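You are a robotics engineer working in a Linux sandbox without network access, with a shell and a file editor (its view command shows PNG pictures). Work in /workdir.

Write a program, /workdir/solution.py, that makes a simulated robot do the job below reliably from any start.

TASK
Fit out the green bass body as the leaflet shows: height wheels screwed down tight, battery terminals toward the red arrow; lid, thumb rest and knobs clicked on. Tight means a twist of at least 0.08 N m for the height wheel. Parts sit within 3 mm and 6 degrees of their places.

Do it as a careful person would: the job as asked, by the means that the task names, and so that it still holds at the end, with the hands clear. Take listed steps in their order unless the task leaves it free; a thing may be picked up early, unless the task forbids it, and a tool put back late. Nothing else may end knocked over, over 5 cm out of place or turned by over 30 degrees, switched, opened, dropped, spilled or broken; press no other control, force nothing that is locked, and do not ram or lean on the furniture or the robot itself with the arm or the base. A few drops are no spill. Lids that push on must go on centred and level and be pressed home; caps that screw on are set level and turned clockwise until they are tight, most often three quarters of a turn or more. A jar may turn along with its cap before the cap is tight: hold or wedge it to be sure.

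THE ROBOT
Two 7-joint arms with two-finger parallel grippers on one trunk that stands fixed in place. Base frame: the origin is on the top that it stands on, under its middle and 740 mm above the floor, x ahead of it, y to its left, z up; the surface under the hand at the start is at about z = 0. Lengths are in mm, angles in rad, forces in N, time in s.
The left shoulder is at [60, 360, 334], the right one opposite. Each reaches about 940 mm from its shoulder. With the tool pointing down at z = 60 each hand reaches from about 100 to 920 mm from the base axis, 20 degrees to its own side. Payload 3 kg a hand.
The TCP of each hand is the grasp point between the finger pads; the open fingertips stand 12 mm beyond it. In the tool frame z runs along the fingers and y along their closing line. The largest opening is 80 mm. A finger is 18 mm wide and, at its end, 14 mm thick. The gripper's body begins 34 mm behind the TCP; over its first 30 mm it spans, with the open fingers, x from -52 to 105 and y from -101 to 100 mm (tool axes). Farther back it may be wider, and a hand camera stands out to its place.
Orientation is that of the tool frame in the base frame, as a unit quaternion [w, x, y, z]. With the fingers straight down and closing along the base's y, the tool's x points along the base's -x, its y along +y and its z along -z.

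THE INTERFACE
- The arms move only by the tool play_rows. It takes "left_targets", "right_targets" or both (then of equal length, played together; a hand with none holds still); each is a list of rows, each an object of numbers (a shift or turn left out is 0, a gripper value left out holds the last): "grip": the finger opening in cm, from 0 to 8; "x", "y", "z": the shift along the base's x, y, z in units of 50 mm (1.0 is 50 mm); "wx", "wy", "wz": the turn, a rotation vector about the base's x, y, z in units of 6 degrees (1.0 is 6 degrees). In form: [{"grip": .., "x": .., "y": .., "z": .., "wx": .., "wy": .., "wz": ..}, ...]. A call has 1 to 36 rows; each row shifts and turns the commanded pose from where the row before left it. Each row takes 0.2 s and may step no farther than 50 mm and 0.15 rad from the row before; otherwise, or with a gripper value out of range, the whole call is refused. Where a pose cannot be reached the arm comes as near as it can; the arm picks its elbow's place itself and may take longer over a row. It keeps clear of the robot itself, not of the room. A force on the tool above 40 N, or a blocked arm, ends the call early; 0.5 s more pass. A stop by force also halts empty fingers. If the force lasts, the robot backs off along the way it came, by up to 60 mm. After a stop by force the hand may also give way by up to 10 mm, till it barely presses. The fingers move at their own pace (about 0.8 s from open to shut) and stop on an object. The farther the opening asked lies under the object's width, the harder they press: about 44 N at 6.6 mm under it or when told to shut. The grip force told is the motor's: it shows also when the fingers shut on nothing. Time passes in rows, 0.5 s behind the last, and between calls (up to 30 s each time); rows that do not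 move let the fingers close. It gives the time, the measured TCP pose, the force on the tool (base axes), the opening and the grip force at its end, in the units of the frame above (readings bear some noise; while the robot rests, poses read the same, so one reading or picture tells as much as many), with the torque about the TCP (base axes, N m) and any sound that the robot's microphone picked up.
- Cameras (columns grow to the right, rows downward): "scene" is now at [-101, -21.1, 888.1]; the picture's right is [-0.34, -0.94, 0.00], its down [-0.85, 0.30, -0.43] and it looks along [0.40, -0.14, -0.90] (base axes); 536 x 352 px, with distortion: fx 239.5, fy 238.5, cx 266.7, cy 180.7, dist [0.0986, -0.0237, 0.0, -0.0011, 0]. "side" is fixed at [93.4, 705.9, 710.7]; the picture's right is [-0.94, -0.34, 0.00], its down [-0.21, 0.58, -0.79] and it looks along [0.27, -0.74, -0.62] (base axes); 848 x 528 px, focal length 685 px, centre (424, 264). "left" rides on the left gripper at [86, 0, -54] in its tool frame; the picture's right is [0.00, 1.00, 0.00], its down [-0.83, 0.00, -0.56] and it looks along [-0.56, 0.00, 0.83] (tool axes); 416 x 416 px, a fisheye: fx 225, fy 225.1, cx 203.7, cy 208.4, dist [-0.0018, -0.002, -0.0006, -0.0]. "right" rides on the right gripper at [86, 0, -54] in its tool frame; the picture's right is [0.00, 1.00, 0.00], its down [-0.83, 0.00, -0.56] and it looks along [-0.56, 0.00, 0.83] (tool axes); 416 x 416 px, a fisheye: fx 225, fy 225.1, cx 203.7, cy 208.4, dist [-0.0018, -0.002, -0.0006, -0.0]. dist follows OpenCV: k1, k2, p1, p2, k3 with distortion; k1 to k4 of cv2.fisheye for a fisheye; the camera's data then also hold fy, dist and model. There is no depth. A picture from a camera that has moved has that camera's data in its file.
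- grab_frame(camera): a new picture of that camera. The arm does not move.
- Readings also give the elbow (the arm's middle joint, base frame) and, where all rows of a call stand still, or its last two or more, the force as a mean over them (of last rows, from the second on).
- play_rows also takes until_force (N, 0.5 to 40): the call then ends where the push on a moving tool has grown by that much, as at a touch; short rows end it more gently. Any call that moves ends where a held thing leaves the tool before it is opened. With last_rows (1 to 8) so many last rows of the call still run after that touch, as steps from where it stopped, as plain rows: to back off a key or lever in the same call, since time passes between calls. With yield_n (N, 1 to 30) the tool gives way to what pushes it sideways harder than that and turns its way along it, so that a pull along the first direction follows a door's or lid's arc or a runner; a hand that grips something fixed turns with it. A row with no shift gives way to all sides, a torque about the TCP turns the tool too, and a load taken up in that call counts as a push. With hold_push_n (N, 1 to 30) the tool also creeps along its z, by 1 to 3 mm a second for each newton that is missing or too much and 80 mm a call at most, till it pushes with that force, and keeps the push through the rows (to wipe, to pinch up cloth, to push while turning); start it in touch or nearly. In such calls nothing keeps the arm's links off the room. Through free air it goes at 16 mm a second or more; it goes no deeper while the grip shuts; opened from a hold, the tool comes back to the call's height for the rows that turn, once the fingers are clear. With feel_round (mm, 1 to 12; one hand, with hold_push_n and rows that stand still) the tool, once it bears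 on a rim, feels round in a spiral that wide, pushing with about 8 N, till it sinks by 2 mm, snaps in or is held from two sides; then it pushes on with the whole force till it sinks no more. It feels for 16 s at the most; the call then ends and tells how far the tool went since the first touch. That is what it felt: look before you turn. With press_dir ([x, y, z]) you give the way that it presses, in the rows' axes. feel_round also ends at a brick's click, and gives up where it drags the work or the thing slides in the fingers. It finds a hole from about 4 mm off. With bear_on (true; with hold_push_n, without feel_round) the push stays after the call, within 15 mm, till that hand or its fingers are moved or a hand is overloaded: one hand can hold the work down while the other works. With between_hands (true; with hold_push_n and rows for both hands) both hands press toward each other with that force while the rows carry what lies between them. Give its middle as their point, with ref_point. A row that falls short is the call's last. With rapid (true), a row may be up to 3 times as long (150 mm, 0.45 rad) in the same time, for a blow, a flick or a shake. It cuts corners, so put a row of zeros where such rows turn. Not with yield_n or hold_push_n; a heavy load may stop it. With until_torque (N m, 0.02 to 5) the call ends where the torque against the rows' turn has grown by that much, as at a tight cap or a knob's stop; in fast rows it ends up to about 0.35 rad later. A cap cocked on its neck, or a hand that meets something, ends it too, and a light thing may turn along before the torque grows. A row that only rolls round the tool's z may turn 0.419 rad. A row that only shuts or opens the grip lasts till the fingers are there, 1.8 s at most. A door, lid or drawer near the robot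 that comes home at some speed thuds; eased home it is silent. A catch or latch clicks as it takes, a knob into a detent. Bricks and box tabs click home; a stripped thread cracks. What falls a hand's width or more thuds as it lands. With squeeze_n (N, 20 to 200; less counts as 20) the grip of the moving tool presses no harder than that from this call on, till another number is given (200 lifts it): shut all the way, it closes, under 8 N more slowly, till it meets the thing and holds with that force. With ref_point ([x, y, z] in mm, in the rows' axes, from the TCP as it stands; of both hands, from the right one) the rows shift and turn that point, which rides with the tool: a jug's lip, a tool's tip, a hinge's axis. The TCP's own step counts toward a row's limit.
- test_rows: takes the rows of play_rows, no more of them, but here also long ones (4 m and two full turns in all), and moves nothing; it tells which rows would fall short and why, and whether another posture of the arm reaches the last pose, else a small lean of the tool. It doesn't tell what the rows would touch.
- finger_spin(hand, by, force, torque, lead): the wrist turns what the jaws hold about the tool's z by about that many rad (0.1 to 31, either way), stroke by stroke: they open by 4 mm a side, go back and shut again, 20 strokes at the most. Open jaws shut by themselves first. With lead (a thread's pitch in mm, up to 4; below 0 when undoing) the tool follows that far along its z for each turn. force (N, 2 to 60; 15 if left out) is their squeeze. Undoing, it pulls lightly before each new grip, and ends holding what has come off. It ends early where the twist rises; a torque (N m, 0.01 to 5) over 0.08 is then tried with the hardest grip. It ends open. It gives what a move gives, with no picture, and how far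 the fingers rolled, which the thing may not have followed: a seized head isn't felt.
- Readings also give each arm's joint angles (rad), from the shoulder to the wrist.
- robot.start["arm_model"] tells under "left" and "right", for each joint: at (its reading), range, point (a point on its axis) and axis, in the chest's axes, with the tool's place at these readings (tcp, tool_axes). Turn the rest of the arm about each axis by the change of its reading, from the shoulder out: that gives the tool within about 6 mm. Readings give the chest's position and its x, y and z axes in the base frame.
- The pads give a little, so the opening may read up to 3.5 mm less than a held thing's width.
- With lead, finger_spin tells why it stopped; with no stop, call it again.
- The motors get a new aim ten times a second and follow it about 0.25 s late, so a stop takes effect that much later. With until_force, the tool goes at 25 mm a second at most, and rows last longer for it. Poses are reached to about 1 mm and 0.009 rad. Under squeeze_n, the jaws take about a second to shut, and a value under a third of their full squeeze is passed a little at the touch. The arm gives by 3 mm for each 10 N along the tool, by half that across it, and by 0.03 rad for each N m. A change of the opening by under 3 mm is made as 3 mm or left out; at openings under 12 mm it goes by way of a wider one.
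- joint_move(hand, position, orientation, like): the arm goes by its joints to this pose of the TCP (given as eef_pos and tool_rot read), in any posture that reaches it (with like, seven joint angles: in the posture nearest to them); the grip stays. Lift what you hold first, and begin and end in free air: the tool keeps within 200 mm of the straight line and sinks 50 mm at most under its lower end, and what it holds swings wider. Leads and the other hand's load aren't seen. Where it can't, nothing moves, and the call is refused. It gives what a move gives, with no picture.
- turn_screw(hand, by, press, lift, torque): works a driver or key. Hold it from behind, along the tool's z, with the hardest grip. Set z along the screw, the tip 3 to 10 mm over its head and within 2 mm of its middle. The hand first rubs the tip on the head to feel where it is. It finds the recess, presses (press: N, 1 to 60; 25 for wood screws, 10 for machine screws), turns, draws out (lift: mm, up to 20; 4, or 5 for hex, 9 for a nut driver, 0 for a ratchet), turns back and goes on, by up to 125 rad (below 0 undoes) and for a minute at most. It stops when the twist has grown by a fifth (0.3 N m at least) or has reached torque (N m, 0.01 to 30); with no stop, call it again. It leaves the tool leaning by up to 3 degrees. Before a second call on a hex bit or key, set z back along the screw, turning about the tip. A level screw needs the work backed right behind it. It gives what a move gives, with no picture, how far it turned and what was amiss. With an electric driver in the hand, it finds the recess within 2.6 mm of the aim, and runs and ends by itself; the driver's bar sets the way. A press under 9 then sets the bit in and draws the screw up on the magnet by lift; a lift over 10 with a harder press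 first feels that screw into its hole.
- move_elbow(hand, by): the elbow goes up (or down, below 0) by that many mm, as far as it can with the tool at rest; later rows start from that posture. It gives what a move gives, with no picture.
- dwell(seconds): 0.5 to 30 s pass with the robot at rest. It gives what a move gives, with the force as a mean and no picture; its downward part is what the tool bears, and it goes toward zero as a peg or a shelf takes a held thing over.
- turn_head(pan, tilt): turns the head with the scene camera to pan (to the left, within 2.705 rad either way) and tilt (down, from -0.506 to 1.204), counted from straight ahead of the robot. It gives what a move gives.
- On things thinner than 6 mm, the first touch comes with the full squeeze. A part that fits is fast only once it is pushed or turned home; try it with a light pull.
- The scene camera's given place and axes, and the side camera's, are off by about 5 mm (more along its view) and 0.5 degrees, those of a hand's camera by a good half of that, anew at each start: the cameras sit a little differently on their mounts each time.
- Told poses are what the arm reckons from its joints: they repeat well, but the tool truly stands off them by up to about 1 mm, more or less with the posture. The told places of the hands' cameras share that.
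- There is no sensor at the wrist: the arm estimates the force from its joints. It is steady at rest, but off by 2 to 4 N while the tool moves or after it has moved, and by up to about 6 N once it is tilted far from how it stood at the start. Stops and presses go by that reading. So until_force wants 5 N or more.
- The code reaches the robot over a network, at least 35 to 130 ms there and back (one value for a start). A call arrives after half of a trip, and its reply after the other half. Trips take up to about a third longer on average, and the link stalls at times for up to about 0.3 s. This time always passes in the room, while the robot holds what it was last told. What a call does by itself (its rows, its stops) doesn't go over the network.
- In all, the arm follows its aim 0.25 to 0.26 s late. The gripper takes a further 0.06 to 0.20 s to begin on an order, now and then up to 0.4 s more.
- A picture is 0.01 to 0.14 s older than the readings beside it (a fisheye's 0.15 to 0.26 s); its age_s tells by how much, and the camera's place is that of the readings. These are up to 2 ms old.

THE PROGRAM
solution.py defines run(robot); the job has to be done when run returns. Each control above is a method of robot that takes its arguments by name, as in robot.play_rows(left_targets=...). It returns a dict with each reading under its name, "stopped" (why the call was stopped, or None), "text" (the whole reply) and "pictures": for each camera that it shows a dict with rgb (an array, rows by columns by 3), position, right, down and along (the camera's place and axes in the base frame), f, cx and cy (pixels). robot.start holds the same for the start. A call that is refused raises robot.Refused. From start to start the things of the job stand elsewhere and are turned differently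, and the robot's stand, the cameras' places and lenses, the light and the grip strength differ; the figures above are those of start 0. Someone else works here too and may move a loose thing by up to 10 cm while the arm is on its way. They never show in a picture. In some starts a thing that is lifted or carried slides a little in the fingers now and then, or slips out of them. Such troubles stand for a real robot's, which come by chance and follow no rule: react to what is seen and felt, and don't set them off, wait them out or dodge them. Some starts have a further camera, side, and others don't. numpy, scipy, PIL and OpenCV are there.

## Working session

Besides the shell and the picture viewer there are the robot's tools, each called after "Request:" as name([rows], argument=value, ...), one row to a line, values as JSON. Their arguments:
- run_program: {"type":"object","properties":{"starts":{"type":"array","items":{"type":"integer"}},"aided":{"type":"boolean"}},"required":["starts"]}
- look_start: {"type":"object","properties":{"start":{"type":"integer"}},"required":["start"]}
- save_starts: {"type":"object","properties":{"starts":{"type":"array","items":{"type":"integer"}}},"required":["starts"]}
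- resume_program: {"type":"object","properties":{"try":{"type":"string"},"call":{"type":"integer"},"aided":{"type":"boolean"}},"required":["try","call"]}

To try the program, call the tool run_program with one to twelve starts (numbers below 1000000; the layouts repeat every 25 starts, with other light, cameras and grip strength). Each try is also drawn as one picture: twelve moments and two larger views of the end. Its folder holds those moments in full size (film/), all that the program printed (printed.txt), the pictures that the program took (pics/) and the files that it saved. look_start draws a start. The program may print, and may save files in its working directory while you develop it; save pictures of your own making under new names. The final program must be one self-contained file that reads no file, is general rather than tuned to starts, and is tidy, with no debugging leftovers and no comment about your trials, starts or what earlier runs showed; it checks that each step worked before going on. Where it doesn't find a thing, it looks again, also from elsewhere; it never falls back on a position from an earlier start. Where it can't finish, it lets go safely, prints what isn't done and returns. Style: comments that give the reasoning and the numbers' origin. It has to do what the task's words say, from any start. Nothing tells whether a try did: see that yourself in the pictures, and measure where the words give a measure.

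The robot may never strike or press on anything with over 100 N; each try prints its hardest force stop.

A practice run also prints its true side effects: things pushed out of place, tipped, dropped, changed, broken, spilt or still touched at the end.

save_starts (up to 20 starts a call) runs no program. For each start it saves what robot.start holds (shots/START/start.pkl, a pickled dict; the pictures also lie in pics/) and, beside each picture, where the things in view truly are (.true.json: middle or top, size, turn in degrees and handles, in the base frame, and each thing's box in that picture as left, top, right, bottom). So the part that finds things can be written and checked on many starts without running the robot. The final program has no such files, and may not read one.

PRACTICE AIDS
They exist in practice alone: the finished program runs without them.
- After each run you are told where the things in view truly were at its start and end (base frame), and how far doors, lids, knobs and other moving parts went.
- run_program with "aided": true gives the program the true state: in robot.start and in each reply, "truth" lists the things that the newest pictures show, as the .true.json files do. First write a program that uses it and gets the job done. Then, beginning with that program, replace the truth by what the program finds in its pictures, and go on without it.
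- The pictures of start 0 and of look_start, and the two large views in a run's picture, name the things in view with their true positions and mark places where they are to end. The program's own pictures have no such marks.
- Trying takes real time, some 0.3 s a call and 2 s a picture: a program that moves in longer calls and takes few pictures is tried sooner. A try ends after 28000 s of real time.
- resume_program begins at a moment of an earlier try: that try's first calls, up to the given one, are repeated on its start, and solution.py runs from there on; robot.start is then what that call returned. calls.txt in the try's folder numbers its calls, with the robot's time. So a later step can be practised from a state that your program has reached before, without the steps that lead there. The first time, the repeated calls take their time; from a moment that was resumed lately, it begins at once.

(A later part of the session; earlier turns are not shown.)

```bash
cd /workdir; cat dev/src/45_holds.py; cat dev/devtail.py
```

```text
# ---------------------------------------------------------------- ways to get hold of a part

FIN = 5.0  # the lid is taken by the fin on its top, which is this thick


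def jaw_span(kind):
    return FIN if kind is LID else kind.size[1]


class Hold:
    """A way to get at a part. `way` lists tool poses in the part's frame, from the one to look
    from to the one that touches it; `span` is what the jaws then close on, or 0 for a press."""

    def __init__(self, way, span, opening, cost, plain=False):
        self.way, self.span, self.opening, self.cost, self.plain = np.array(way), span, opening, cost, plain


def plain_holds(kind):
    """Upright on the part's middle, as it goes into its seat.

    The first look is from beyond the part, where the camera sees it from nearly straight above;
    an error in height then makes none in its place."""
    holds, span = [], jaw_span(kind)
    for yaw, play, (ahead, height) in product(range(0, 360, 15 if kind.round else 180), (7, 4, 2.5),
                                              ((50, 80), (30, 95), (60, 125))):
        stations = ((ahead, height), (ahead / 2, height), (0, height), (0, kind.height + 22), (0, kind.grip))
        holds.append(Hold([tool_at(turn("z", yaw) @ [x, 0, z], yaw) for x, z in stations], span, span + 2 * play,
                          (7 - play) / 6 + (height - 80) / 100, plain=True))
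    return holds


def leaning_way(point, yaw, lean, lower, aside=0.0):
    """Along the fingers, till a spot of their end is at `point`: the spot lies `lower` mm toward the
    lower edge and `aside` mm along the closing line."""
    tool = tool_at((0, 0, 0), yaw, lean)
    tool = shifted(tool, point - carry(tool, (lower * np.clip(lean / 20, -1, 1), aside, TIP)))
    return [shifted(tool, (10 * UP - 45 * tool[:3, 2]) * part) for part in (1, 0.5, 0)]


def awkward_holds(kind):
    """Any pinch that will lift a part out of a tight place: leaning, off its middle or end to end.

    The leans end where the camera (28 degrees) or the plug on the other side comes down to the table."""
    holds = []
    long_side = kind.size[0] if kind is not LID else 27.0
    sides = [(yaw, jaw_span(kind), x) for yaw in range(0, 360, 15 if kind.round else 180)
             for x in ([0] if kind.round or kind is SADDLE else np.linspace(-1, 1, 7) * (long_side / 2 - 7))]
    if not kind.round and kind.size[0] < 65:
        sides += [(yaw, kind.size[0] + (4 if kind is BATTERY else 0), 0) for yaw in (90, 270)]
    for (yaw, span, x), lean, play in product(sides, (0, 10, 19, 27, -12, -25, -38), (7, 3.5)):
        height = min(kind.grip - TIP, 6) + 3 * abs(np.sin(np.radians(lean)))
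        holds.append(Hold(leaning_way(np.array([x, 0, height]), yaw, lean, 6), span, span + 2 * play,
                          abs(lean) / 60 + abs(x) / 60 + (7 - play) / 6))
    return holds


def presses(thing, bench_yaw):
    """Fingertips on a part's top, to drag it from where no pinch gets round it.

    In a corner it takes one finger of the wide open hand, which is only 50 mm from the hand's end."""
    kind, holds = thing.kind, []
    reach = kind.size[0] / 2 - 10
    spots = (0, -reach, -reach / 2, reach / 2, reach) if reach > 20 and kind is not LID else (0,)
    for x, yaw, lean, aside in product(spots, range(0, 360, 15), (20, 28, 35, -20, -35, -50), (0, 50, -50)):
        way = leaning_way(np.array([x, 0, kind.height]), yaw + bench_yaw - yaw_of(thing.pose), lean, 9, aside)
        holds.append(Hold(way, 0, 80 if aside else 0, abs(lean) / 60 + abs(x) / 60 + abs(aside) / 80))
    return holds


def slack(room, tools, opening, thing, but=()):
    """For each tool pose: how much more room the hand has there than the errors of place ask for."""
    outline, palm = hand_spheres(opening), slice(len(PALM))
    points = carry_all(tools, outline[:, :3])
    gaps = np.minimum.reduce([room.furniture_gap(points) - 3.5, room.stand_gap(points) - 6,
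                              room.things_gap(points, (thing, *but)) - 1.5])
    gaps[:, palm] = np.minimum.reduce([gaps[:, palm], points[:, palm, 2] - 4, thing.gap(points[:, palm]) - 2])
    return (gaps - outline[:, 3]).min(1)


class Plan:
    """A hold with the hand for it and the posture to begin in."""

    def __init__(self, cost, thing, hold, hand, joints):
        self.cost, self.thing, self.hold, self.hand, self.joints = cost, thing, hold, hand, joints
        self.drag = None  # the shift, where the part is to be dragged
        self.frees = None  # the other part, where this one is only in the way

    @property
    def way(self):
        return self.thing.pose @ self.hold.way


class Planner:
    """Chooses holds, and remembers those that didn't work out."""

    def __init__(self, arms, room):
        self.arms, self.room, self.barred = arms, room, []

    def bar(self, hand, tool):
        self.barred.append((hand, tool))

    def is_barred(self, hand, tool):
        return any(hand == other and length((tool - failed)[:3, 3]) < 9 and np.abs(tool - failed)[:3, :3].max() < 0.1
                   for other, failed in self.barred)

    def with_room(self, thing, holds, but=()):
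        """The holds that the hand has room for, each with its cost, the cheapest first."""
        found = []
        for opening in {hold.opening for hold in holds}:
            group = [hold for hold in holds if hold.opening == opening]
            ways = thing.pose @ np.array([hold.way for hold in group])
            spare = slack(self.room, ways[:, -1], opening, thing, but)
            for station in range(ways.shape[1] - 1):
                left = spare > 0
                if left.any():
                    # The jaws are wide open for the first look, and travel wants some more room.
                    there = slack(self.room, ways[left, station], opening if station else 80, thing, but)
                    spare[left] = np.minimum(spare[left], there - (0 if station else 2))
            found += [(hold.cost + (max(9 - room, 0) / 7) ** 2, hold) for hold, room in zip(group, spare) if room > 0]
        return sorted(found, key=lambda option: option[0])

    def choose(self, thing, holds, extra=lambda hand, hold: 0.0, but=()):
        """The best plan among some holds, or None. `extra` is the cost of what is to follow."""
        arms, best, known = self.arms, None, {}
        for cost, hold in self.with_room(thing, holds, but):
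            if best and cost + 0.3 > best.cost:
                break
            way = thing.pose @ hold.way[[0, -1]]
            for hand in HANDS:
                key = hand, way.tobytes()
                if key in known or self.is_barred(hand, way[-1]):
                    continue
                known[key] = True
                strain, joints = arms.posture(hand, way, arms.joints(hand), 0 if hold.plain else None)
                # The far hand is used only where it is clearly the better one.
                total = cost + strain + 0.4 * ((thing.place[1] > 0) != (hand == "left"))
                if total < (best.cost if best else np.inf):
                    total += extra(hand, hold)
                    if total < (best.cost if best else np.inf):
                        best = Plan(total, thing, hold, hand, joints)
        return best

    def freedom(self, thing, by):
        """How far a part would be from furniture and robot after these shifts, up to a hand's half length."""
        points = thing.footprint()[None] + by[:, None]
        return np.minimum(np.minimum(self.room.furniture_gap(points), self.room.stand_gap(points) - 10).min(1), 105)

    def choose_drag(self, thing, but=()):
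        """The best plan to drag a part toward open table, or None."""
        room = self.room
        shifts = np.array([turn("z", way + yaw_of(room.body))[:, 0] * far for way in range(0, 360, 15) for far in (20, 35, 55)])
        gain = self.freedom(thing, shifts) - self.freedom(thing, np.zeros((1, 3)))
        path = thing.footprint() + shifts[:, None, None] * np.linspace(0.15, 1, 7)[:, None, None]
        near = room.things_gap(path, (thing, *but)).min((1, 2))
        free = room.open_table(thing.place + shifts) & (near > 2) & (gain > 8)
        order = [k for k in np.argsort(-(gain + np.minimum(near, 15))) if free[k]][:8]
        drags = {}

        def best_drag(hand, hold):
            tool = thing.pose @ hold.way[-1]
            for k in order:
                stations = np.array([shifted(tool, shifts[k] * part) for part in (0.33, 0.66, 1)])
                if (slack(room, stations, hold.opening, Thing(thing.kind, shifted(thing.pose, -200 * UP)), (thing, *but)).min() > 0
                        and np.isfinite(self.arms.posture(hand, [tool, stations[-1]])[0])):
                    drags[hand, hold] = shifts[k]
                    return (55 - gain[k]) / 30
            return np.inf

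        plan = self.choose(thing, presses(thing, yaw_of(room.body)), best_drag, but) if order else None
        if plan:
            plan.drag = drags[plan.hand, plan.hold]
        return plan

    def free_spot(self, hand, thing, extra, away_from=None):
        """A place on open table where a held part can be set down and then be taken in the plain way.

        Gives the part's pose there and the posture for the tool above it. Failing such a place, it
        gives any that the arm can get to."""
        room, arms, kind = self.room, self.arms, thing.kind
        cells = carry(room.body, plane(np.arange(-260, 300, 20.0), np.arange(-540, 560, 20.0), 0)).reshape(-1, 3)
        spare = np.minimum.reduce([room.things_gap(cells) - 22, room.furniture_gap(cells) - 45, room.stand_gap(cells) - 100])
        spare = np.minimum(spare, 75) - kind.size[0] / 2
        usable = room.open_table(cells) & (spare > 0) & (length(cells - SHOULDER[hand]) < 760)
        if away_from is not None:
            usable &= length(cells - away_from.place) > 140
        # With its wrist the right way up, an arm gets no nearer to its own axis than 320 mm.
        cramped = np.maximum(335 - length((cells - SHOULDER[hand])[:, :2]), 0)
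        cost = length(cells - arms.tool(hand)[:3, 3]) / 10 - np.minimum(spare, 25) + np.minimum(cramped, 40) / 2
        heading, wrist = yaw_of(arms.tool(hand) @ thing.in_hand), arms.joints(hand)[4]
        plain, fallback = [hold for hold in plain_holds(kind) if hold.cost == 0], None
        for cell in cells[usable][np.argsort(cost[usable])][:120]:
            for swing in (0, 30, -30, 60, -60, 90, -90, 135, -135, 180):
                there = Thing(kind, lying(*cell, heading + swing))
                tool = there.pose @ inverse(thing.in_hand)
                if self.is_barred(hand, tool) or slack(room, tool[None], arms.opening(hand) + 14, there)[0] < 2:
                    continue
                strain, joints = arms.posture(hand, [shifted(tool, 40 * UP), tool], wrist=wrist)
                if strain < 3.5:
                    plan = self.choose(there, plain, extra)
                    if plan and plan.cost < 4.5:
                        return there.pose, joints
                    fallback = fallback or (there.pose, joints)
        if fallback is None:
            raise NoWay(f"there is no free place for the {kind.name}")
        return fallback


# ================================================================ development only
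import os, pickle, time, json, sys, traceback
cv2.setNumThreads(1)
np.set_printoptions(precision=2, suppress=True, linewidth=190)
_LOG = {}
_print = print
def _fmt(a):
    if isinstance(a, (float, np.floating)): return f"{a:.2f}"
    return str(a)
def note(*a):
    if 'f' in _LOG: _print(f"[{_LOG['spy'].n} t={_LOG['spy'].t:.0f} s{_LOG.get('k',0)}]", *map(_fmt, a), file=_LOG['f'], flush=True)
def print(*a, **k):
    note("!!", *a); _LOG.setdefault('out', []).append(' '.join(map(str, a)))
class _Spy:
    def __init__(s, robot):
        s._r = robot; s.start = robot.start; s.Refused = robot.Refused; s.n = 0; s.t = 0; s.log = open('spy.txt', 'w'); s.truth = None
    def __getattr__(s, name):
        f = getattr(s._r, name)
        def g(**k):
            short = {a: (f'{len(b)} rows {json.dumps({x: round(y, 3) for x, y in b[0].items() if abs(y) > 1e-4})}' if a.endswith('_targets') else (np.round(b, 2).tolist() if isinstance(b, (list, tuple, float)) else b)) for a, b in k.items()}
            s.n += 1
            try: r = f(**k)
            except s.Refused as e:
                _print(s.n, 'REFUSED', name, short, e, file=s.log, flush=True); note('REFUSED', name, str(e)[:100]); raise
            s.truth = r.get('truth') or s.truth
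            h = k.get('hand') or k.get('camera') or ('left' if 'left_targets' in k else 'right')
            info = ''
            if h in ('left', 'right') and h + '_eef_pos' in r:
                info = f"pos {r[h+'_eef_pos']} F {r[h+'_wrist_force']} w {r[h+'_gripper_width']} g {r[h+'_grasp_force']}"
                if 'like' in k: info += f" dq {np.abs(np.array(k['like'])-r[h+'_joint angles']).max():.2f}"
            extra = ' | '.join(l for l in r.get('text', '').split('\n') if l and not l.startswith(('time_s', 'left_', 'right_', 'chest', 'head pan', 'truth')))
            s.t = r.get('time_s', s.t)
            _print(f"{s.n} t={s.t} {name} {short} -> {info} {extra if name != 'grab_frame' else ''}", file=s.log, flush=True)
            if r.get('stopped') and 'until_force' not in k and name != 'finger_spin' or 'thud' in extra: note('STOP', name, extra[:300])
            return r
        return g
_run, _look, _fit, _approach = run, Arms.look, Job.fit, Job.approach
def _look2(self, camera):
    shot = _look(self, camera); _LOG['k'] = _LOG.get('k', 0) + 1
    if 'f' in _LOG:
        d = dict(shot.__dict__); d['rgb'] = shot.rgb.astype(np.uint8); load = self.load.get(camera)
        pickle.dump(dict(shot=d, n=_LOG['spy'].n, load=load and (load.kind.name, load.in_hand), truth=_LOG['spy'].truth, body=self.room.body, leaflet=self.room.leaflet,
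                         things=[(t.kind.name, t.pose, t.seat) for t in self.room.things if t.in_hand is None]), open(f"shots/{_LOG['k']}.pkl", 'wb'))
        if load and _LOG['spy'].truth:
            T = shot.tool @ load.in_hand; c = carry(T, (0, 0, load.kind.height / 2))
            t = min(_LOG['spy'].truth, key=lambda t: length(t['centre'] - c)); d = (t['centre'] - c) @ shot.tool[:3, :3]
            if length(d) < 25 and (length(d) > 2.2 or t['tilt'] > 1): note('TRUE-IN-HAND', t['name'], d, 'tilt', t['tilt'])
    return shot
Arms.look = _look2
def _fit2(self, seat):
    note('==', SEATS.index(seat), seat.kind.name, 'things', len(self.room.things))
    if 'f' in _LOG:
        pickle.dump(dict(body=self.survey.body, room=self.room.body, leaflet=self.room.leaflet, mount=self.arms.mount, bias=self.arms.bias, n=_LOG['spy'].n,
                         things=[(t.kind.name, t.pose, t.seat) for t in self.room.things]), open(f"state{SEATS.index(seat)}.pkl", 'wb'))
    _LOG['done'] = SEATS.index(seat); r = _fit(self, seat); _LOG['done'] += 1
    return r
Job.fit = _fit2
def _approach2(self, plan):
    T = plan.way[-1]
    note('plan', plan.thing.kind.name, plan.thing.place[:2].round(), plan.hand, 'plain' if plan.hold.plain else 'awkward' if plan.drag is None else f'drag {plan.drag.round()}',
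         f"cost {plan.cost:.1f} yaw {yaw_of(T):.0f} lean {np.degrees(np.arcsin(-T[2,0])):.0f} open {plan.hold.opening:.0f}")
    return _approach(self, plan)
Job.approach = _approach2
def run(robot):
    os.makedirs('shots', exist_ok=True)
    _LOG.update(f=open('notes.txt', 'w'), spy=_Spy(robot)); t0 = time.time()
    try:
        globals().get('_experiment', _run)(_LOG['spy'])
    except Exception:
        note(traceback.format_exc()); _print(traceback.format_exc()[-600:])
    _print('done', _LOG.get('done'), 'troubles', len(_LOG.get('out', [])), 'sim', _LOG['spy'].t, 'real', round(time.time() - t0), [o[:70] for o in _LOG.get('out', [])[-2:]])
```

```bash
cd /workdir; cat dev/src/60_job.py; cat dev/src/50_survey.py
```

```text
# ---------------------------------------------------------------- the job

class Seat:
    """Where a part goes, in the body's frame, and how. The heights are those of its underside:
    at `entry` it first meets the body or a pin, and at `rest` it is let go, turned or pressed on."""

    def __init__(self, kind, x, y, z, yaw, entry, rest=None, click=False):
        self.kind, self.pose, self.click = kind, lying(x, y, z, yaw), click
        self.entry, self.rest = entry - z, 0.0 if rest is None else rest - z


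# The leaflet's order. The fingers don't fit into the cavities, so pads and battery are let go with
# the fingertips 1 mm over the body, well inside their cavities. A wheel stands on its thread at
# about 50 mm. The battery's x points to its terminals, and the red arrow to the body's -y.
SEATS = ([Seat(PAD, 0, y, 26, 0, 45, rest=40) for _, y, _, _ in CAVITIES[:2]]
         + [Seat(PICKUP, 0, y, 37, 0, 45) for _, y, _, _ in CAVITIES[:2]]
         + [Seat(WHEEL, x, y, 45, 0, 67, rest=50) for x, y, _, _ in POSTS]
         + [Seat(BRIDGE, 0, 121.1, 53, 0, 67)]
         + [Seat(SADDLE, x, 121.1, 59, 0, 64) for x in POCKETS]
         + [Seat(THUMB_REST, 78, -1, 45, 90, 53, rest=46, click=True), Seat(TAILPIECE, 0, 177.3, 45, 0, 60)]
         + [Seat(BATTERY, 104.1, 104.5, 26, -90, 45, rest=34.5), Seat(LID, 104.1, 104, 44, 90, 47, rest=45, click=True)]
         + [Seat(kind, x, y, 47, 0, 57.7, rest=48, click=True)
            for kind, (x, y, _, _) in zip((BLACK_KNOB, BLACK_KNOB, CHROME_KNOB, CHROME_KNOB), SHAFTS)])
DROPPED_IN = (PAD, BATTERY)
OVER_BODY = 122.0  # the TCP's height where a held part clears all that stands on the body


class Job:
    def __init__(self, robot):
        self.room = Room()
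        self.arms = Arms(robot, self.room)
        self.survey = Survey(self.arms, self.room)
        self.planner = Planner(self.arms, self.room)
        self.hand = "right"
        self.lost_at = []

    def fit(self, seat):
        """Gets one part into its seat, whatever has to be put right on the way."""
        troubled = False
        for attempt in range(24):
            if attempt % 8 == 0:
                self.planner.barred.clear()
            try:
                if troubled:
                    self.recover()
                troubled = False
                plan = self.next_plan(seat)
                if plan.drag is not None:
                    self.drag(plan)
                elif self.take(plan):
                    if plan.hold.plain:
                        return self.put(plan.thing, seat)
                    self.set_down(plan.frees)
            except Trouble as why:
                print(f"{seat.kind.name}: {why}")
                troubled = True
        raise Trouble(f"the {seat.kind.name} would not go into its place")

    def loose(self, kind=None):
        return [thing for thing in self.room.things if thing.seat is None and kind in (None, thing.kind)]

    def next_plan(self, seat):
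        """The way to take a part for this seat; failing that, to move one or its neighbour into the open."""
        if not self.loose(seat.kind):
            self.survey.search([], 0)
        things = self.loose(seat.kind)
        if not things:
            raise Trouble(f"no {seat.kind.name} is to be found")
        plans = [self.planner.choose(thing, plain_holds(seat.kind), self.seat_cost(seat)) for thing in things]
        if not any(plan and plan.cost < 5 for plan in plans):
            plans += [self.plan_to_free(thing) for thing in things]
        if not any(plans):
            plans = [plan for thing in things for plan in self.plans_to_make_room(thing)]
        if not any(plans):
            raise NoWay(f"no hand can get at the {seat.kind.name}")
        return min(filter(None, plans), key=lambda plan: plan.cost)

    def plan_to_free(self, thing, but=()):
        """A pinch is surer than a drag, so that is tried only where no pinch is comfortable."""
        plan = self.planner.choose(thing, awkward_holds(thing.kind), but=but)
        if not plan or plan.cost > 4:
            drag = self.planner.choose_drag(thing, but)
            if drag and (not plan or drag.cost + 2 < plan.cost):
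                plan = drag
        if plan:
            plan.cost += 2.5
        return plan

    def plans_to_make_room(self, thing):
        """Plans to move the neighbours within a hand's length; best one that alone is in the way."""
        for other in self.loose():
            if other is not thing and length(other.place - thing.place) < 190:
                plan = self.plan_to_free(other)
                if plan:
                    plan.frees = thing
                    plan.cost += length(other.place - thing.place) / 20 + (0 if self.plan_to_free(thing, [other]) else 20)
                    yield plan

    # -- taking and moving loose parts

    def lose(self, thing):
        """Strikes a part from the list, to be looked for; gives the trouble to raise."""
        self.room.things.remove(thing)
        self.lost_at.append(thing.place)
        return Trouble(f"the {thing.kind.name} is no longer where it was")

    def find_again(self, shots, thing):
        """Trues up a part's pose from close by. Tells whether it is where the plan had it."""
        kind, before = thing.kind, thing.pose
        guesses = [pose for _, pose in islice(part_matches(shots[-1], kind, before, 16, 24, 1.0), 2)]
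        if kind is SADDLE:
            guesses.append(next(part_matches(shots[-1], kind, before @ lying(0, 0, 0, 90), 16, 45, 1.0))[1])
        score, pose = max((judge(shots, kind, guess) for guess in guesses), key=lambda found: found[0])
        note("find_again", kind.name, score, (inverse(before) @ pose)[:2, 3], yaw_of(inverse(before) @ pose))
        if score < 0.75:
            raise self.lose(thing)
        thing.pose = pose
        return length((pose - before)[:3, 3]) < 5 and abs(yaw_of(inverse(before) @ pose)) < 15

    def approach(self, plan):
        """Brings the hand to just short of a part. Tells whether the plan still holds."""
        arms, hand, thing, hold = self.arms, plan.hand, plan.thing, plan.hold
        arms.park(OTHER[hand])
        self.hand = hand
        if arms.opening(hand) < 78:
            arms.grip(hand, 80)
        try:
            arms.travel(hand, plan.way[0], plan.joints)
            shots = [arms.look(hand)]
            if not self.find_again(shots, thing) or slack(self.room, plan.way[-1:], hold.opening, thing)[0] < -1:
                return False
            if not arms.can_follow(hand, list(plan.way[1:]) + ([] if plan.drag is None else [shifted(plan.way[-1], plan.drag)])):
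                raise NoWay(f"the {hand} arm can't get down to the {thing.kind.name} that way")
        except NoWay:
            self.planner.bar(hand, plan.way[-1])
            raise
        if not hold.plain:
            arms.slide(hand, plan.way[0], grip=hold.opening)
            return True
        arms.slide(hand, plan.way[2], plan.way[3], step=20, grip=hold.opening)
        # A last look from close by shows whether the part has been moved meanwhile.
        shots.append(arms.look(hand))
        if not self.find_again(shots, thing):
            arms.slide(hand, plan.way[2])
            return False
        if length((plan.way[3] - arms.aim[hand])[:3, 3]) > 1:
            arms.slide(hand, plan.way[3])
        return True

    def come_down(self, plan, goal):
        """Goes on to a pose by the part, and backs off if the hand meets something on the way."""
        arms, hand = self.arms, plan.hand
        start = arms.aim[hand]
        arms.slide(hand, goal, step=4, until_force=10)
        if length((arms.tool(hand) - goal)[:3, 3]) > 3:
            note("met", (arms.tool(hand) - goal)[:3, 3], arms.force(hand), arms.state["stopped"])
            arms.slide(hand, start, step=10)
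            self.planner.bar(hand, plan.way[-1])
            raise self.lose(plan.thing)

    def take(self, plan):
        """Grips a part and lifts it. Tells whether that was done, or the plan has to be made anew."""
        arms, hand, thing = self.arms, plan.hand, plan.thing
        if not self.approach(plan):
            return False
        self.come_down(plan, plan.way[-1])
        # The pad is foam: the lightest grip leaves it its shape.
        arms.grip(hand, 0, squeeze_n=20 if thing.kind is PAD else 200)
        short = plan.hold.span - arms.opening(hand)
        note("grip", thing.kind.name, arms.opening(hand), arms.state[hand + "_grasp_force"])
        if not -1.2 < short < (9 if thing.kind is PAD else 4.5 if thing.kind is BATTERY else 1.9):
            arms.grip(hand, plan.hold.opening)
            arms.slide(hand, plan.way[-2], step=10)
            raise self.lose(thing)
        # The jaws have squared the part, and centred it between them.
        place = carry(inverse(arms.tool(hand)), thing.place) * [1, 0, 1]
        thing.in_hand = frame(place, plan.hold.way[-1][:3, :3].T)
        arms.load[hand], arms.held_at[hand] = thing, arms.opening(hand)
        if plan.hold.plain:
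            self.seen_in_hand = self.held_pose(arms.look(hand), thing)
        arms.shift(hand, 45 * UP, step=12)
        return True

    def drag(self, plan):
        arms, hand, thing = self.arms, plan.hand, plan.thing
        if not self.approach(plan):
            return
        self.come_down(plan, shifted(plan.way[-1], 2.5 * UP))
        # The arm gives 3 mm for each 10 N, so an aim 3.5 mm under the top presses with about 11 N.
        arms.slide(hand, shifted(plan.way[-1], -3.5 * UP), step=2, pressing=True)
        arms.shift(hand, plan.drag, step=4, pressing=True)
        arms.shift(hand, 14 * UP, step=5)
        arms.shift(hand, -35 * plan.way[-1][:3, 2], grip=80)
        shot, before = arms.look(hand), thing.pose
        near = shifted(before, plan.drag / 2)
        guesses = islice(part_matches(shot, thing.kind, near, length(plan.drag) / 2 + 15, 90, 1.0), 3)
        score, pose = max((judge([shot], thing.kind, pose) for _, pose in guesses), key=lambda found: found[0])
        note("dragged", thing.kind.name, score, plan.drag, (pose - before)[:3, 3], yaw_of(pose) - yaw_of(before))
        if score < SURE:
            raise self.lose(thing)
        thing.pose = pose
        if length((pose - before)[:3, 3]) < 4:
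            self.planner.bar(hand, plan.way[-1])

    def set_down(self, away_from=None):
        """Lays the held part on open table."""
        arms, hand = self.arms, self.hand
        thing = arms.load[hand]
        taken = [other.seat for other in self.room.things if other.kind is thing.kind and other.seat is not None]
        seat = [seat for seat in SEATS if seat.kind is thing.kind][len(taken)]
        for _ in range(5):
            pose, joints = self.planner.free_spot(hand, thing, self.seat_cost(seat), away_from)
            tool = pose @ inverse(thing.in_hand)
            self.planner.bar(hand, tool)
            try:
                arms.travel(hand, shifted(tool, 40 * UP), joints)
            except NoWay:
                continue
            arms.slide(hand, shifted(tool, 6 * UP), step=4, until_force=8)
            arms.slide(hand, shifted(tool, -UP), step=1.2, until_force=6)
            note("set", pose[:2, 3], (arms.tool(hand) - tool)[2, 3])
            if (arms.tool(hand) - tool)[2, 3] < 7:
                self.planner.barred.pop()
                self.let_go(hand, 14)
                thing.pose = pose
                arms.shift(hand, 10 * UP - 35 * tool[:3, 2])
                return
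            arms.slide(hand, shifted(tool, 40 * UP), step=10)
        raise Trouble(f"the {thing.kind.name} could not be set down")

    def let_go(self, hand, wider):
        arms = self.arms
        thing, arms.load[hand] = arms.load[hand], None
        thing.pose, thing.in_hand = arms.tool(hand) @ thing.in_hand, None
        arms.grip(hand, max(arms.held_at[hand], jaw_span(thing.kind) if thing.kind is PAD else 0) + wider)

    def rise(self, hand):
        """Takes a hand straight up to where it can travel from."""
        place = self.arms.aim[hand][:3, 3]
        height = OVER_BODY if beside_body(carry(inverse(self.room.body), place)) < 60 else 65
        if place[2] < height:
            self.arms.shift(hand, (height - place[2]) * UP, step=10)

    def recover(self):
        """Gets the hand free and the list of things right again."""
        arms, hand = self.arms, self.hand
        thing = arms.load[hand]
        if thing is not None and not arms.holds(hand):
            self.let_go(hand, 14)
            self.lose(thing)
        self.rise(hand)
        if arms.load[hand] is not None:
            self.set_down()
        if self.lost_at:
            arms.grip(hand, 80)
            places, self.lost_at = self.lost_at, []
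            # Whoever moves things here moves them by 10 cm at the most.
            self.survey.search(places, 110)

    # -- fitting parts

    def seat_ways(self, hand, seat, in_hand):
        """The cost, the posture and the seat's frame for the best of the ways that a part fits."""
        arms, best = self.arms, (np.inf, None, None)
        for swing in (0,) if seat.kind is BATTERY else range(0, 360, 30 if seat.kind.round else 180):
            pose = seat.pose @ lying(0, 0, 0, swing)
            tool = self.survey.body[hand] @ pose @ inverse(in_hand)
            cost, joints = arms.posture(hand, [self.over(tool), shifted(tool, seat.rest * UP)], arms.joints(hand), 0)
            if cost < best[0] and not self.planner.is_barred(hand, tool):
                best = cost, joints, pose
        return best

    @staticmethod
    def over(tool):
        """Beyond and above a pose at a seat, where the camera sees the seat from nearly straight above."""
        return shifted(tool, turn("z", yaw_of(tool)) @ [60, 0, OVER_BODY - tool[2, 3]])

    def seat_cost(self, seat):
        known = {}

        def cost(hand, hold):
            key = hand, seat.kind is BATTERY and abs(yaw_of(hold.way[-1])) > 90
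            if key not in known:
                known[key] = 0.5 * self.seat_ways(hand, seat, inverse(hold.way[-1]))[0]
            return known[key]
        return cost

    def held_pose(self, shot, thing):
        """Where the held part shows between the fingers, in the tool's frame."""
        shot = shot.unscreened()
        pose, share = fit_part([shot], thing.kind, shot.tool @ thing.in_hand, (2, 0.5, 0.2, 1e-3, 1e-3, 0.01), (3, 2, 2))
        free, share2 = fit_part([shot], thing.kind, shot.tool @ thing.in_hand, (3, 0.5, 3, 1e-3, 0.1, 0.01), (6, 4, 3, 2, 2))
        d = inverse(shot.tool @ thing.in_hand)
        note("held", thing.kind.name, (d @ pose)[:2, 3], share, "free", (d @ free)[:3, 3], np.degrees((d @ free)[0, 2]), share2)
        return inverse(shot.tool) @ pose

    def seat_frame(self, shot, hand, seat):
        """The body's frame, as this picture has it round the seat."""
        body = self.survey.body[hand]
        fitted = [thing for thing in self.room.things if thing.seat is not None]
        solids = {thing: carry(body @ thing.seat, thing.kind.corners) for thing in fitted}
        found, share = fit_body([shot], body, seat.pose[:3, 3], list(solids.values()))
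        note("body", (inverse(body @ seat.pose) @ found @ seat.pose)[:3, 3], share)
        if seat.kind is SADDLE:
            # The pockets leave a saddle 0.4 mm a side, less than the bridge has on its posts.
            bridge = next(thing for thing in fitted if thing.kind is BRIDGE)
            pose, share = fit_part([shot], BRIDGE, found @ bridge.seat, solids=[solids[thing] for thing in fitted if thing.kind is SADDLE])
            note("bridge", (inverse(found @ bridge.seat) @ pose)[:3, 3], share)
            found = pose @ inverse(bridge.seat)
        return found

    def put(self, thing, seat):
        arms, hand = self.arms, self.hand
        cost, joints, pose = self.seat_ways(hand, seat, thing.in_hand)
        if joints is None:
            raise NoWay(f"the {hand} arm can't reach the seat")
        tool = self.survey.body[hand] @ pose @ inverse(thing.in_hand)
        try:
            arms.travel(hand, self.over(tool), joints)
        except NoWay:
            self.planner.bar(hand, tool)
            raise
        shot = arms.look(hand)
        self.held_pose(shot, thing)
        body = self.seat_frame(shot, hand, seat)
        tool = body @ pose @ inverse(thing.in_hand)
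        above = shifted(tool, (OVER_BODY - tool[2, 3]) * UP)
        arms.slide(hand, above, shifted(tool, (seat.entry + 4) * UP), step=15)
        self.held_pose(arms.look(hand), thing)
        self.insert(hand, seat, tool)
        note("in at", (inverse(tool) @ arms.tool(hand))[:2, 3], "yaw", yaw_of(tool) - yaw_of(body))
        if seat.click:
            self.click_on(hand, tool)
        if seat.kind is WHEEL:
            self.screw_down(hand, tool)
        self.let_go(hand, 12)
        arms.shift(hand, (OVER_BODY - arms.aim[hand][2, 3]) * UP, step=12)
        arms.slide(hand, self.over(tool), grip=80)
        thing.pose, thing.seat = self.room.body @ pose, pose
        shot = arms.look(hand)
        found, share = refine([shot], body @ pose, lambda eye: seat.kind.top, (3, 3, 0.2, 1e-3, 1e-3, 1e-3 if seat.kind.round else 0.1),
                              (6, 4, 3, 2, 2), lambda shot: shot.rgb)
        off = inverse(body @ pose) @ found
        note("SEATED", seat.kind.name, off[:3, 3], yaw_of(off), share)

    def insert(self, hand, seat, tool):
        """Lowers the held part into its seat, and feels for the way in if it catches."""
        arms = self.arms
        # An aim 1.5 mm too deep makes sure of the touch, with under 5 N.
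        bottom = tool[2, 3] + seat.rest - (0 if seat.kind in DROPPED_IN else 1.5)

        def goes_in():
            arms.shift(hand, (bottom - arms.aim[hand][2, 3]) * UP, step=1.2, until_force=7)
            short = arms.tool(hand)[2, 3] - tool[2, 3] - seat.rest
            note("down", short, (inverse(tool) @ arms.tool(hand))[:2, 3], arms.force(hand), bool(arms.state["stopped"]))
            return short < (3 if seat.kind is WHEEL else 1.6)

        if goes_in():
            return
        arms.shift(hand, 0 * UP, hold_push_n=8, feel_round=3)
        if goes_in():
            return
        for x, y in ((0, 0), (0.8, 0), (-0.8, 0), (0, 0.7), (0, -0.7), (1.6, 0), (-1.6, 0)):
            start = shifted(tool @ lying(x, y, 0), (seat.entry + 2) * UP)
            arms.slide(hand, shifted(arms.aim[hand], (start - arms.aim[hand])[2, 3] * UP), start, step=4)
            if goes_in():
                return
        raise Trouble("it caught on its way in")

    def click_on(self, hand, tool):
        """Presses harder by steps of 4 N till the part snaps home; the stiffest needs 26 N."""
        arms, trace = self.arms, []
        for _ in range(12):
            trace.append((round(float((arms.tool(hand) - tool)[2, 3]), 1), round(float(arms.force(hand)[2]))))
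            if "heard" in arms.state["text"] or (arms.tool(hand) - arms.aim[hand])[2, 3] > 11.5:
                break
            arms.shift(hand, -1.3 * UP, until_force=40)
        note("press", trace, [line for line in arms.state["text"].split("\n") if "heard" in line])
        arms.shift(hand, (arms.tool(hand) - arms.aim[hand])[2, 3] * UP, step=4)

    def screw_down(self, hand, tool):
        arms = self.arms
        for _ in range(5):
            reply = arms.call("finger_spin", hand=hand, by=31, force=15, torque=0.15, lead=1.5)
            note("spin", (arms.tool(hand) - tool)[:3, 3], reply["stopped"], arms.opening(hand))
            if reply["stopped"]:
                break
        arms.aim[hand] = arms.tool(hand)


def run(robot):
    job = Job(robot)
    done = 0
    try:
        job.survey.begin()
        for seat in SEATS:
            job.fit(seat)
            done += 1
    except Trouble as why:
        print(f"Stopped: {why}. Not fitted: " + ", ".join(seat.kind.name for seat in SEATS[done:]))
    for hand in HANDS:
        try:
            job.rise(hand)
            job.arms.park(hand)
        except Trouble as why:
            print(f"The {hand} arm stays where it is: {why}")


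# ---------------------------------------------------------------- looking over the bench

class Survey:
    """Finds out where everything is, and keeps the room's list of things up to date."""

    def __init__(self, arms, room):
        self.arms, self.room = arms, room
        self.body = {}  # the body's frame as each arm reckons it; the two differ by up to 3 mm

    def missing(self, kind):
        return kind.count - sum(thing.kind is kind for thing in self.room.things)

    def begin(self):
        leaflet = self.find_bench()
        shots = []
        for hand in HANDS:
            self.calibrate(hand)
            shots += self.look_over(hand, self.table_cells(), 240)
        share, middle = fit_leaflet(shots, self.room.body, leaflet)
        if share > 0.35:
            self.room.leaflet = middle + np.array([-1, 1]) * (LEAFLET_HALF + 1)
        self.search(self.take_stock(shots), 0)

    def find_bench(self):
        """Finds the body and the leaflet with the head's camera."""
        arms, best = self.arms, (-1.0, None)
        for pan in (0.0, -0.35, 0.35):
            arms.call("turn_head", pan=pan, tilt=1.1)
            best = max(best, find_body(arms.look("scene")), key=lambda found: found[0])
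            if best[0] > 0.15:
                break
        if best[0] < 0.08:
            raise Trouble("the bass body is not to be seen")
        self.room.body = best[1]
        for hand in HANDS:
            arms.park(hand)
        shot = arms.look("scene")
        self.room.body = max(best, find_body(shot), key=lambda found: found[0])[1]
        score, middle = find_leaflet(shot, self.room.body)
        if score > 0.4:
            self.room.leaflet = middle + np.array([-1, 1]) * (LEAFLET_HALF + 15)
        return middle

    def calibrate(self, hand):
        """Looks at the body from four sides and from higher up; that tells the camera's mount."""
        arms, room = self.arms, self.room
        arms.park(OTHER[hand])
        way = 1 if hand == "right" else -1
        for swing in (0, 25, -25):
            shots = []
            for side, height in ((40, 230), (-90, 135), (0, 135), (90, 135), (170, 135)):
                middle = carry(room.body, (-10, 60, 0))
                out = middle - SHOULDER[hand]
                yaw = np.degrees(np.arctan2(out[1], out[0])) + way * side + swing
                try:
                    arms.reach(hand, [tool_at(middle + turn("z", yaw) @ [45, 0, height], yaw)])
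                except NoWay:
                    continue
                shots.append(arms.look(hand))
            if len(shots) < 3:
                continue
            # The head's camera may be 20 mm off, which is more than the edge fit takes up.
            guess = max((next(matches(shot, room.body, BODY_RIMS, 40, range(-8, 9), 1.5)) for shot in shots),
                        key=lambda found: found[0])[1]
            body, mount, share = calibrate(shots, guess)
            if share > 0.55:
                room.body, self.body[hand], arms.mount[hand] = body, body, mount
                return
        raise Trouble(f"the {hand} camera can't make out the body's edges")

    def table_cells(self):
        cells = carry(self.room.body, plane(np.arange(-335, 361, 25.0), np.arange(-600, 616, 25.0), 8)).reshape(-1, 3)
        return cells[self.room.open_table(cells) & (cells[:, 0] > -10)]

    def views(self, hand, cells, height):
        """Poses and postures for a few pictures that show all these cells, as far as they can be seen."""
        arms, room, spacing = self.arms, self.room, 0.3 * height
        aims = np.unique(np.round(cells / spacing) * spacing * [1, 1, 0], axis=0)
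        tools = []
        for yaw, lean in product(range(0, 360, 30), (-15, 10)):
            camera = tool_at((0, 0, 0), yaw, lean) @ MOUNT
            ray = camera[:3, :3] @ FREE_VIEW
            tools += [tool_at(aim + ray * height / ray[2] - camera[:3, 3], yaw, lean) for aim in aims]
        seen = np.array([carry(inverse(tool @ MOUNT), cells) for tool in tools])
        shown = in_view(seen) & (length(seen) < 1.35 * height)
        views, unseen, checked = [], np.ones(len(cells), bool), {}
        # Always the view that adds most; whether the arm can take it is worked out only then.
        while True:
            gain = (shown & unseen).sum(1)
            k = gain.argmax()
            if gain[k] <= len(cells) // 200:
                return views
            if k in checked:
                unseen &= ~shown[k]
                views.append((tools[k], checked[k]))
                continue
            shell = carry(tools[k], HAND_OPEN[:, :3])
            spare = np.minimum.reduce([room.furniture_gap(shell), room.stand_gap(shell), room.fittings_gap(shell)])
            cost, checked[k] = arms.posture(hand, [tools[k]]) if (spare - HAND_OPEN[:, 3]).min() > 20 else (np.inf, None)
            shown[k] &= cost < 2
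            if shown[k].any():
                shown[k, shown[k]] = room.sight(carry(tools[k], MOUNT[:3, 3]), cells[shown[k]], arms.links(hand, checked[k]))

    def look_over(self, hand, cells, height):
        """Pictures of those of the cells that lie on this hand's side."""
        arms, shots = self.arms, []
        cells = cells[(cells[:, 1] > 0) == (hand == "left")]
        if not len(cells):
            return shots
        arms.park(OTHER[hand])
        views = self.views(hand, cells, height)
        while views:
            nearest = np.argmin([np.abs(joints - arms.joints(hand)).max() for _, joints in views])
            try:
                arms.travel(hand, *views.pop(nearest))
            except NoWay:
                continue
            shots.append(arms.look(hand))
        return shots

    def take_stock(self, shots):
        """Strikes out the loose things that these pictures don't bear out, and adds the missing ones
        that they show. Gives the places where a missing one only might be."""
        room, doubts = self.room, []
        for thing in [thing for thing in room.things if thing.seat is None]:
            showing = [shot for shot in shots if shows(shot, room, thing.kind, thing.pose)]
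            if showing and judge(showing, thing.kind, thing.pose)[0] < 0.75:
                room.things.remove(thing)
        # Big parts first, since an end or a corner of one may pass for a small part.
        for kind in sorted(KINDS, key=lambda kind: -kind.size[0]):
            for score, thing in sightings(shots, room, kind) if self.missing(kind) else ():
                if self.missing(kind) and room.things_gap(thing.footprint()).min() > -1:
                    if score > SURE:
                        room.things.append(thing)
                    elif score > DOUBTFUL:
                        doubts.append(thing.place)
        return doubts

    def search(self, places, radius):
        """Looks for what is missing: round these places, then at doubtful spots, then everywhere."""
        cells = self.table_cells()
        for height in (200, 160, 230, 160, 170):
            if not any(self.missing(kind) for kind in KINDS):
                return
            if height in (230, 170):
                wanted = cells
            elif len(places):
                wanted = cells[cdist(cells[:, :2], np.array(places)[:, :2]).min(1) < radius + 25]
            else:
                continue
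            hands = sorted(HANDS, key=lambda hand: np.abs(self.arms.joints(hand) - PARKED[hand])[:6].max() < 0.1)
            places, radius = self.take_stock([shot for hand in hands for shot in self.look_over(hand, wanted, height)])[:6], 0
```

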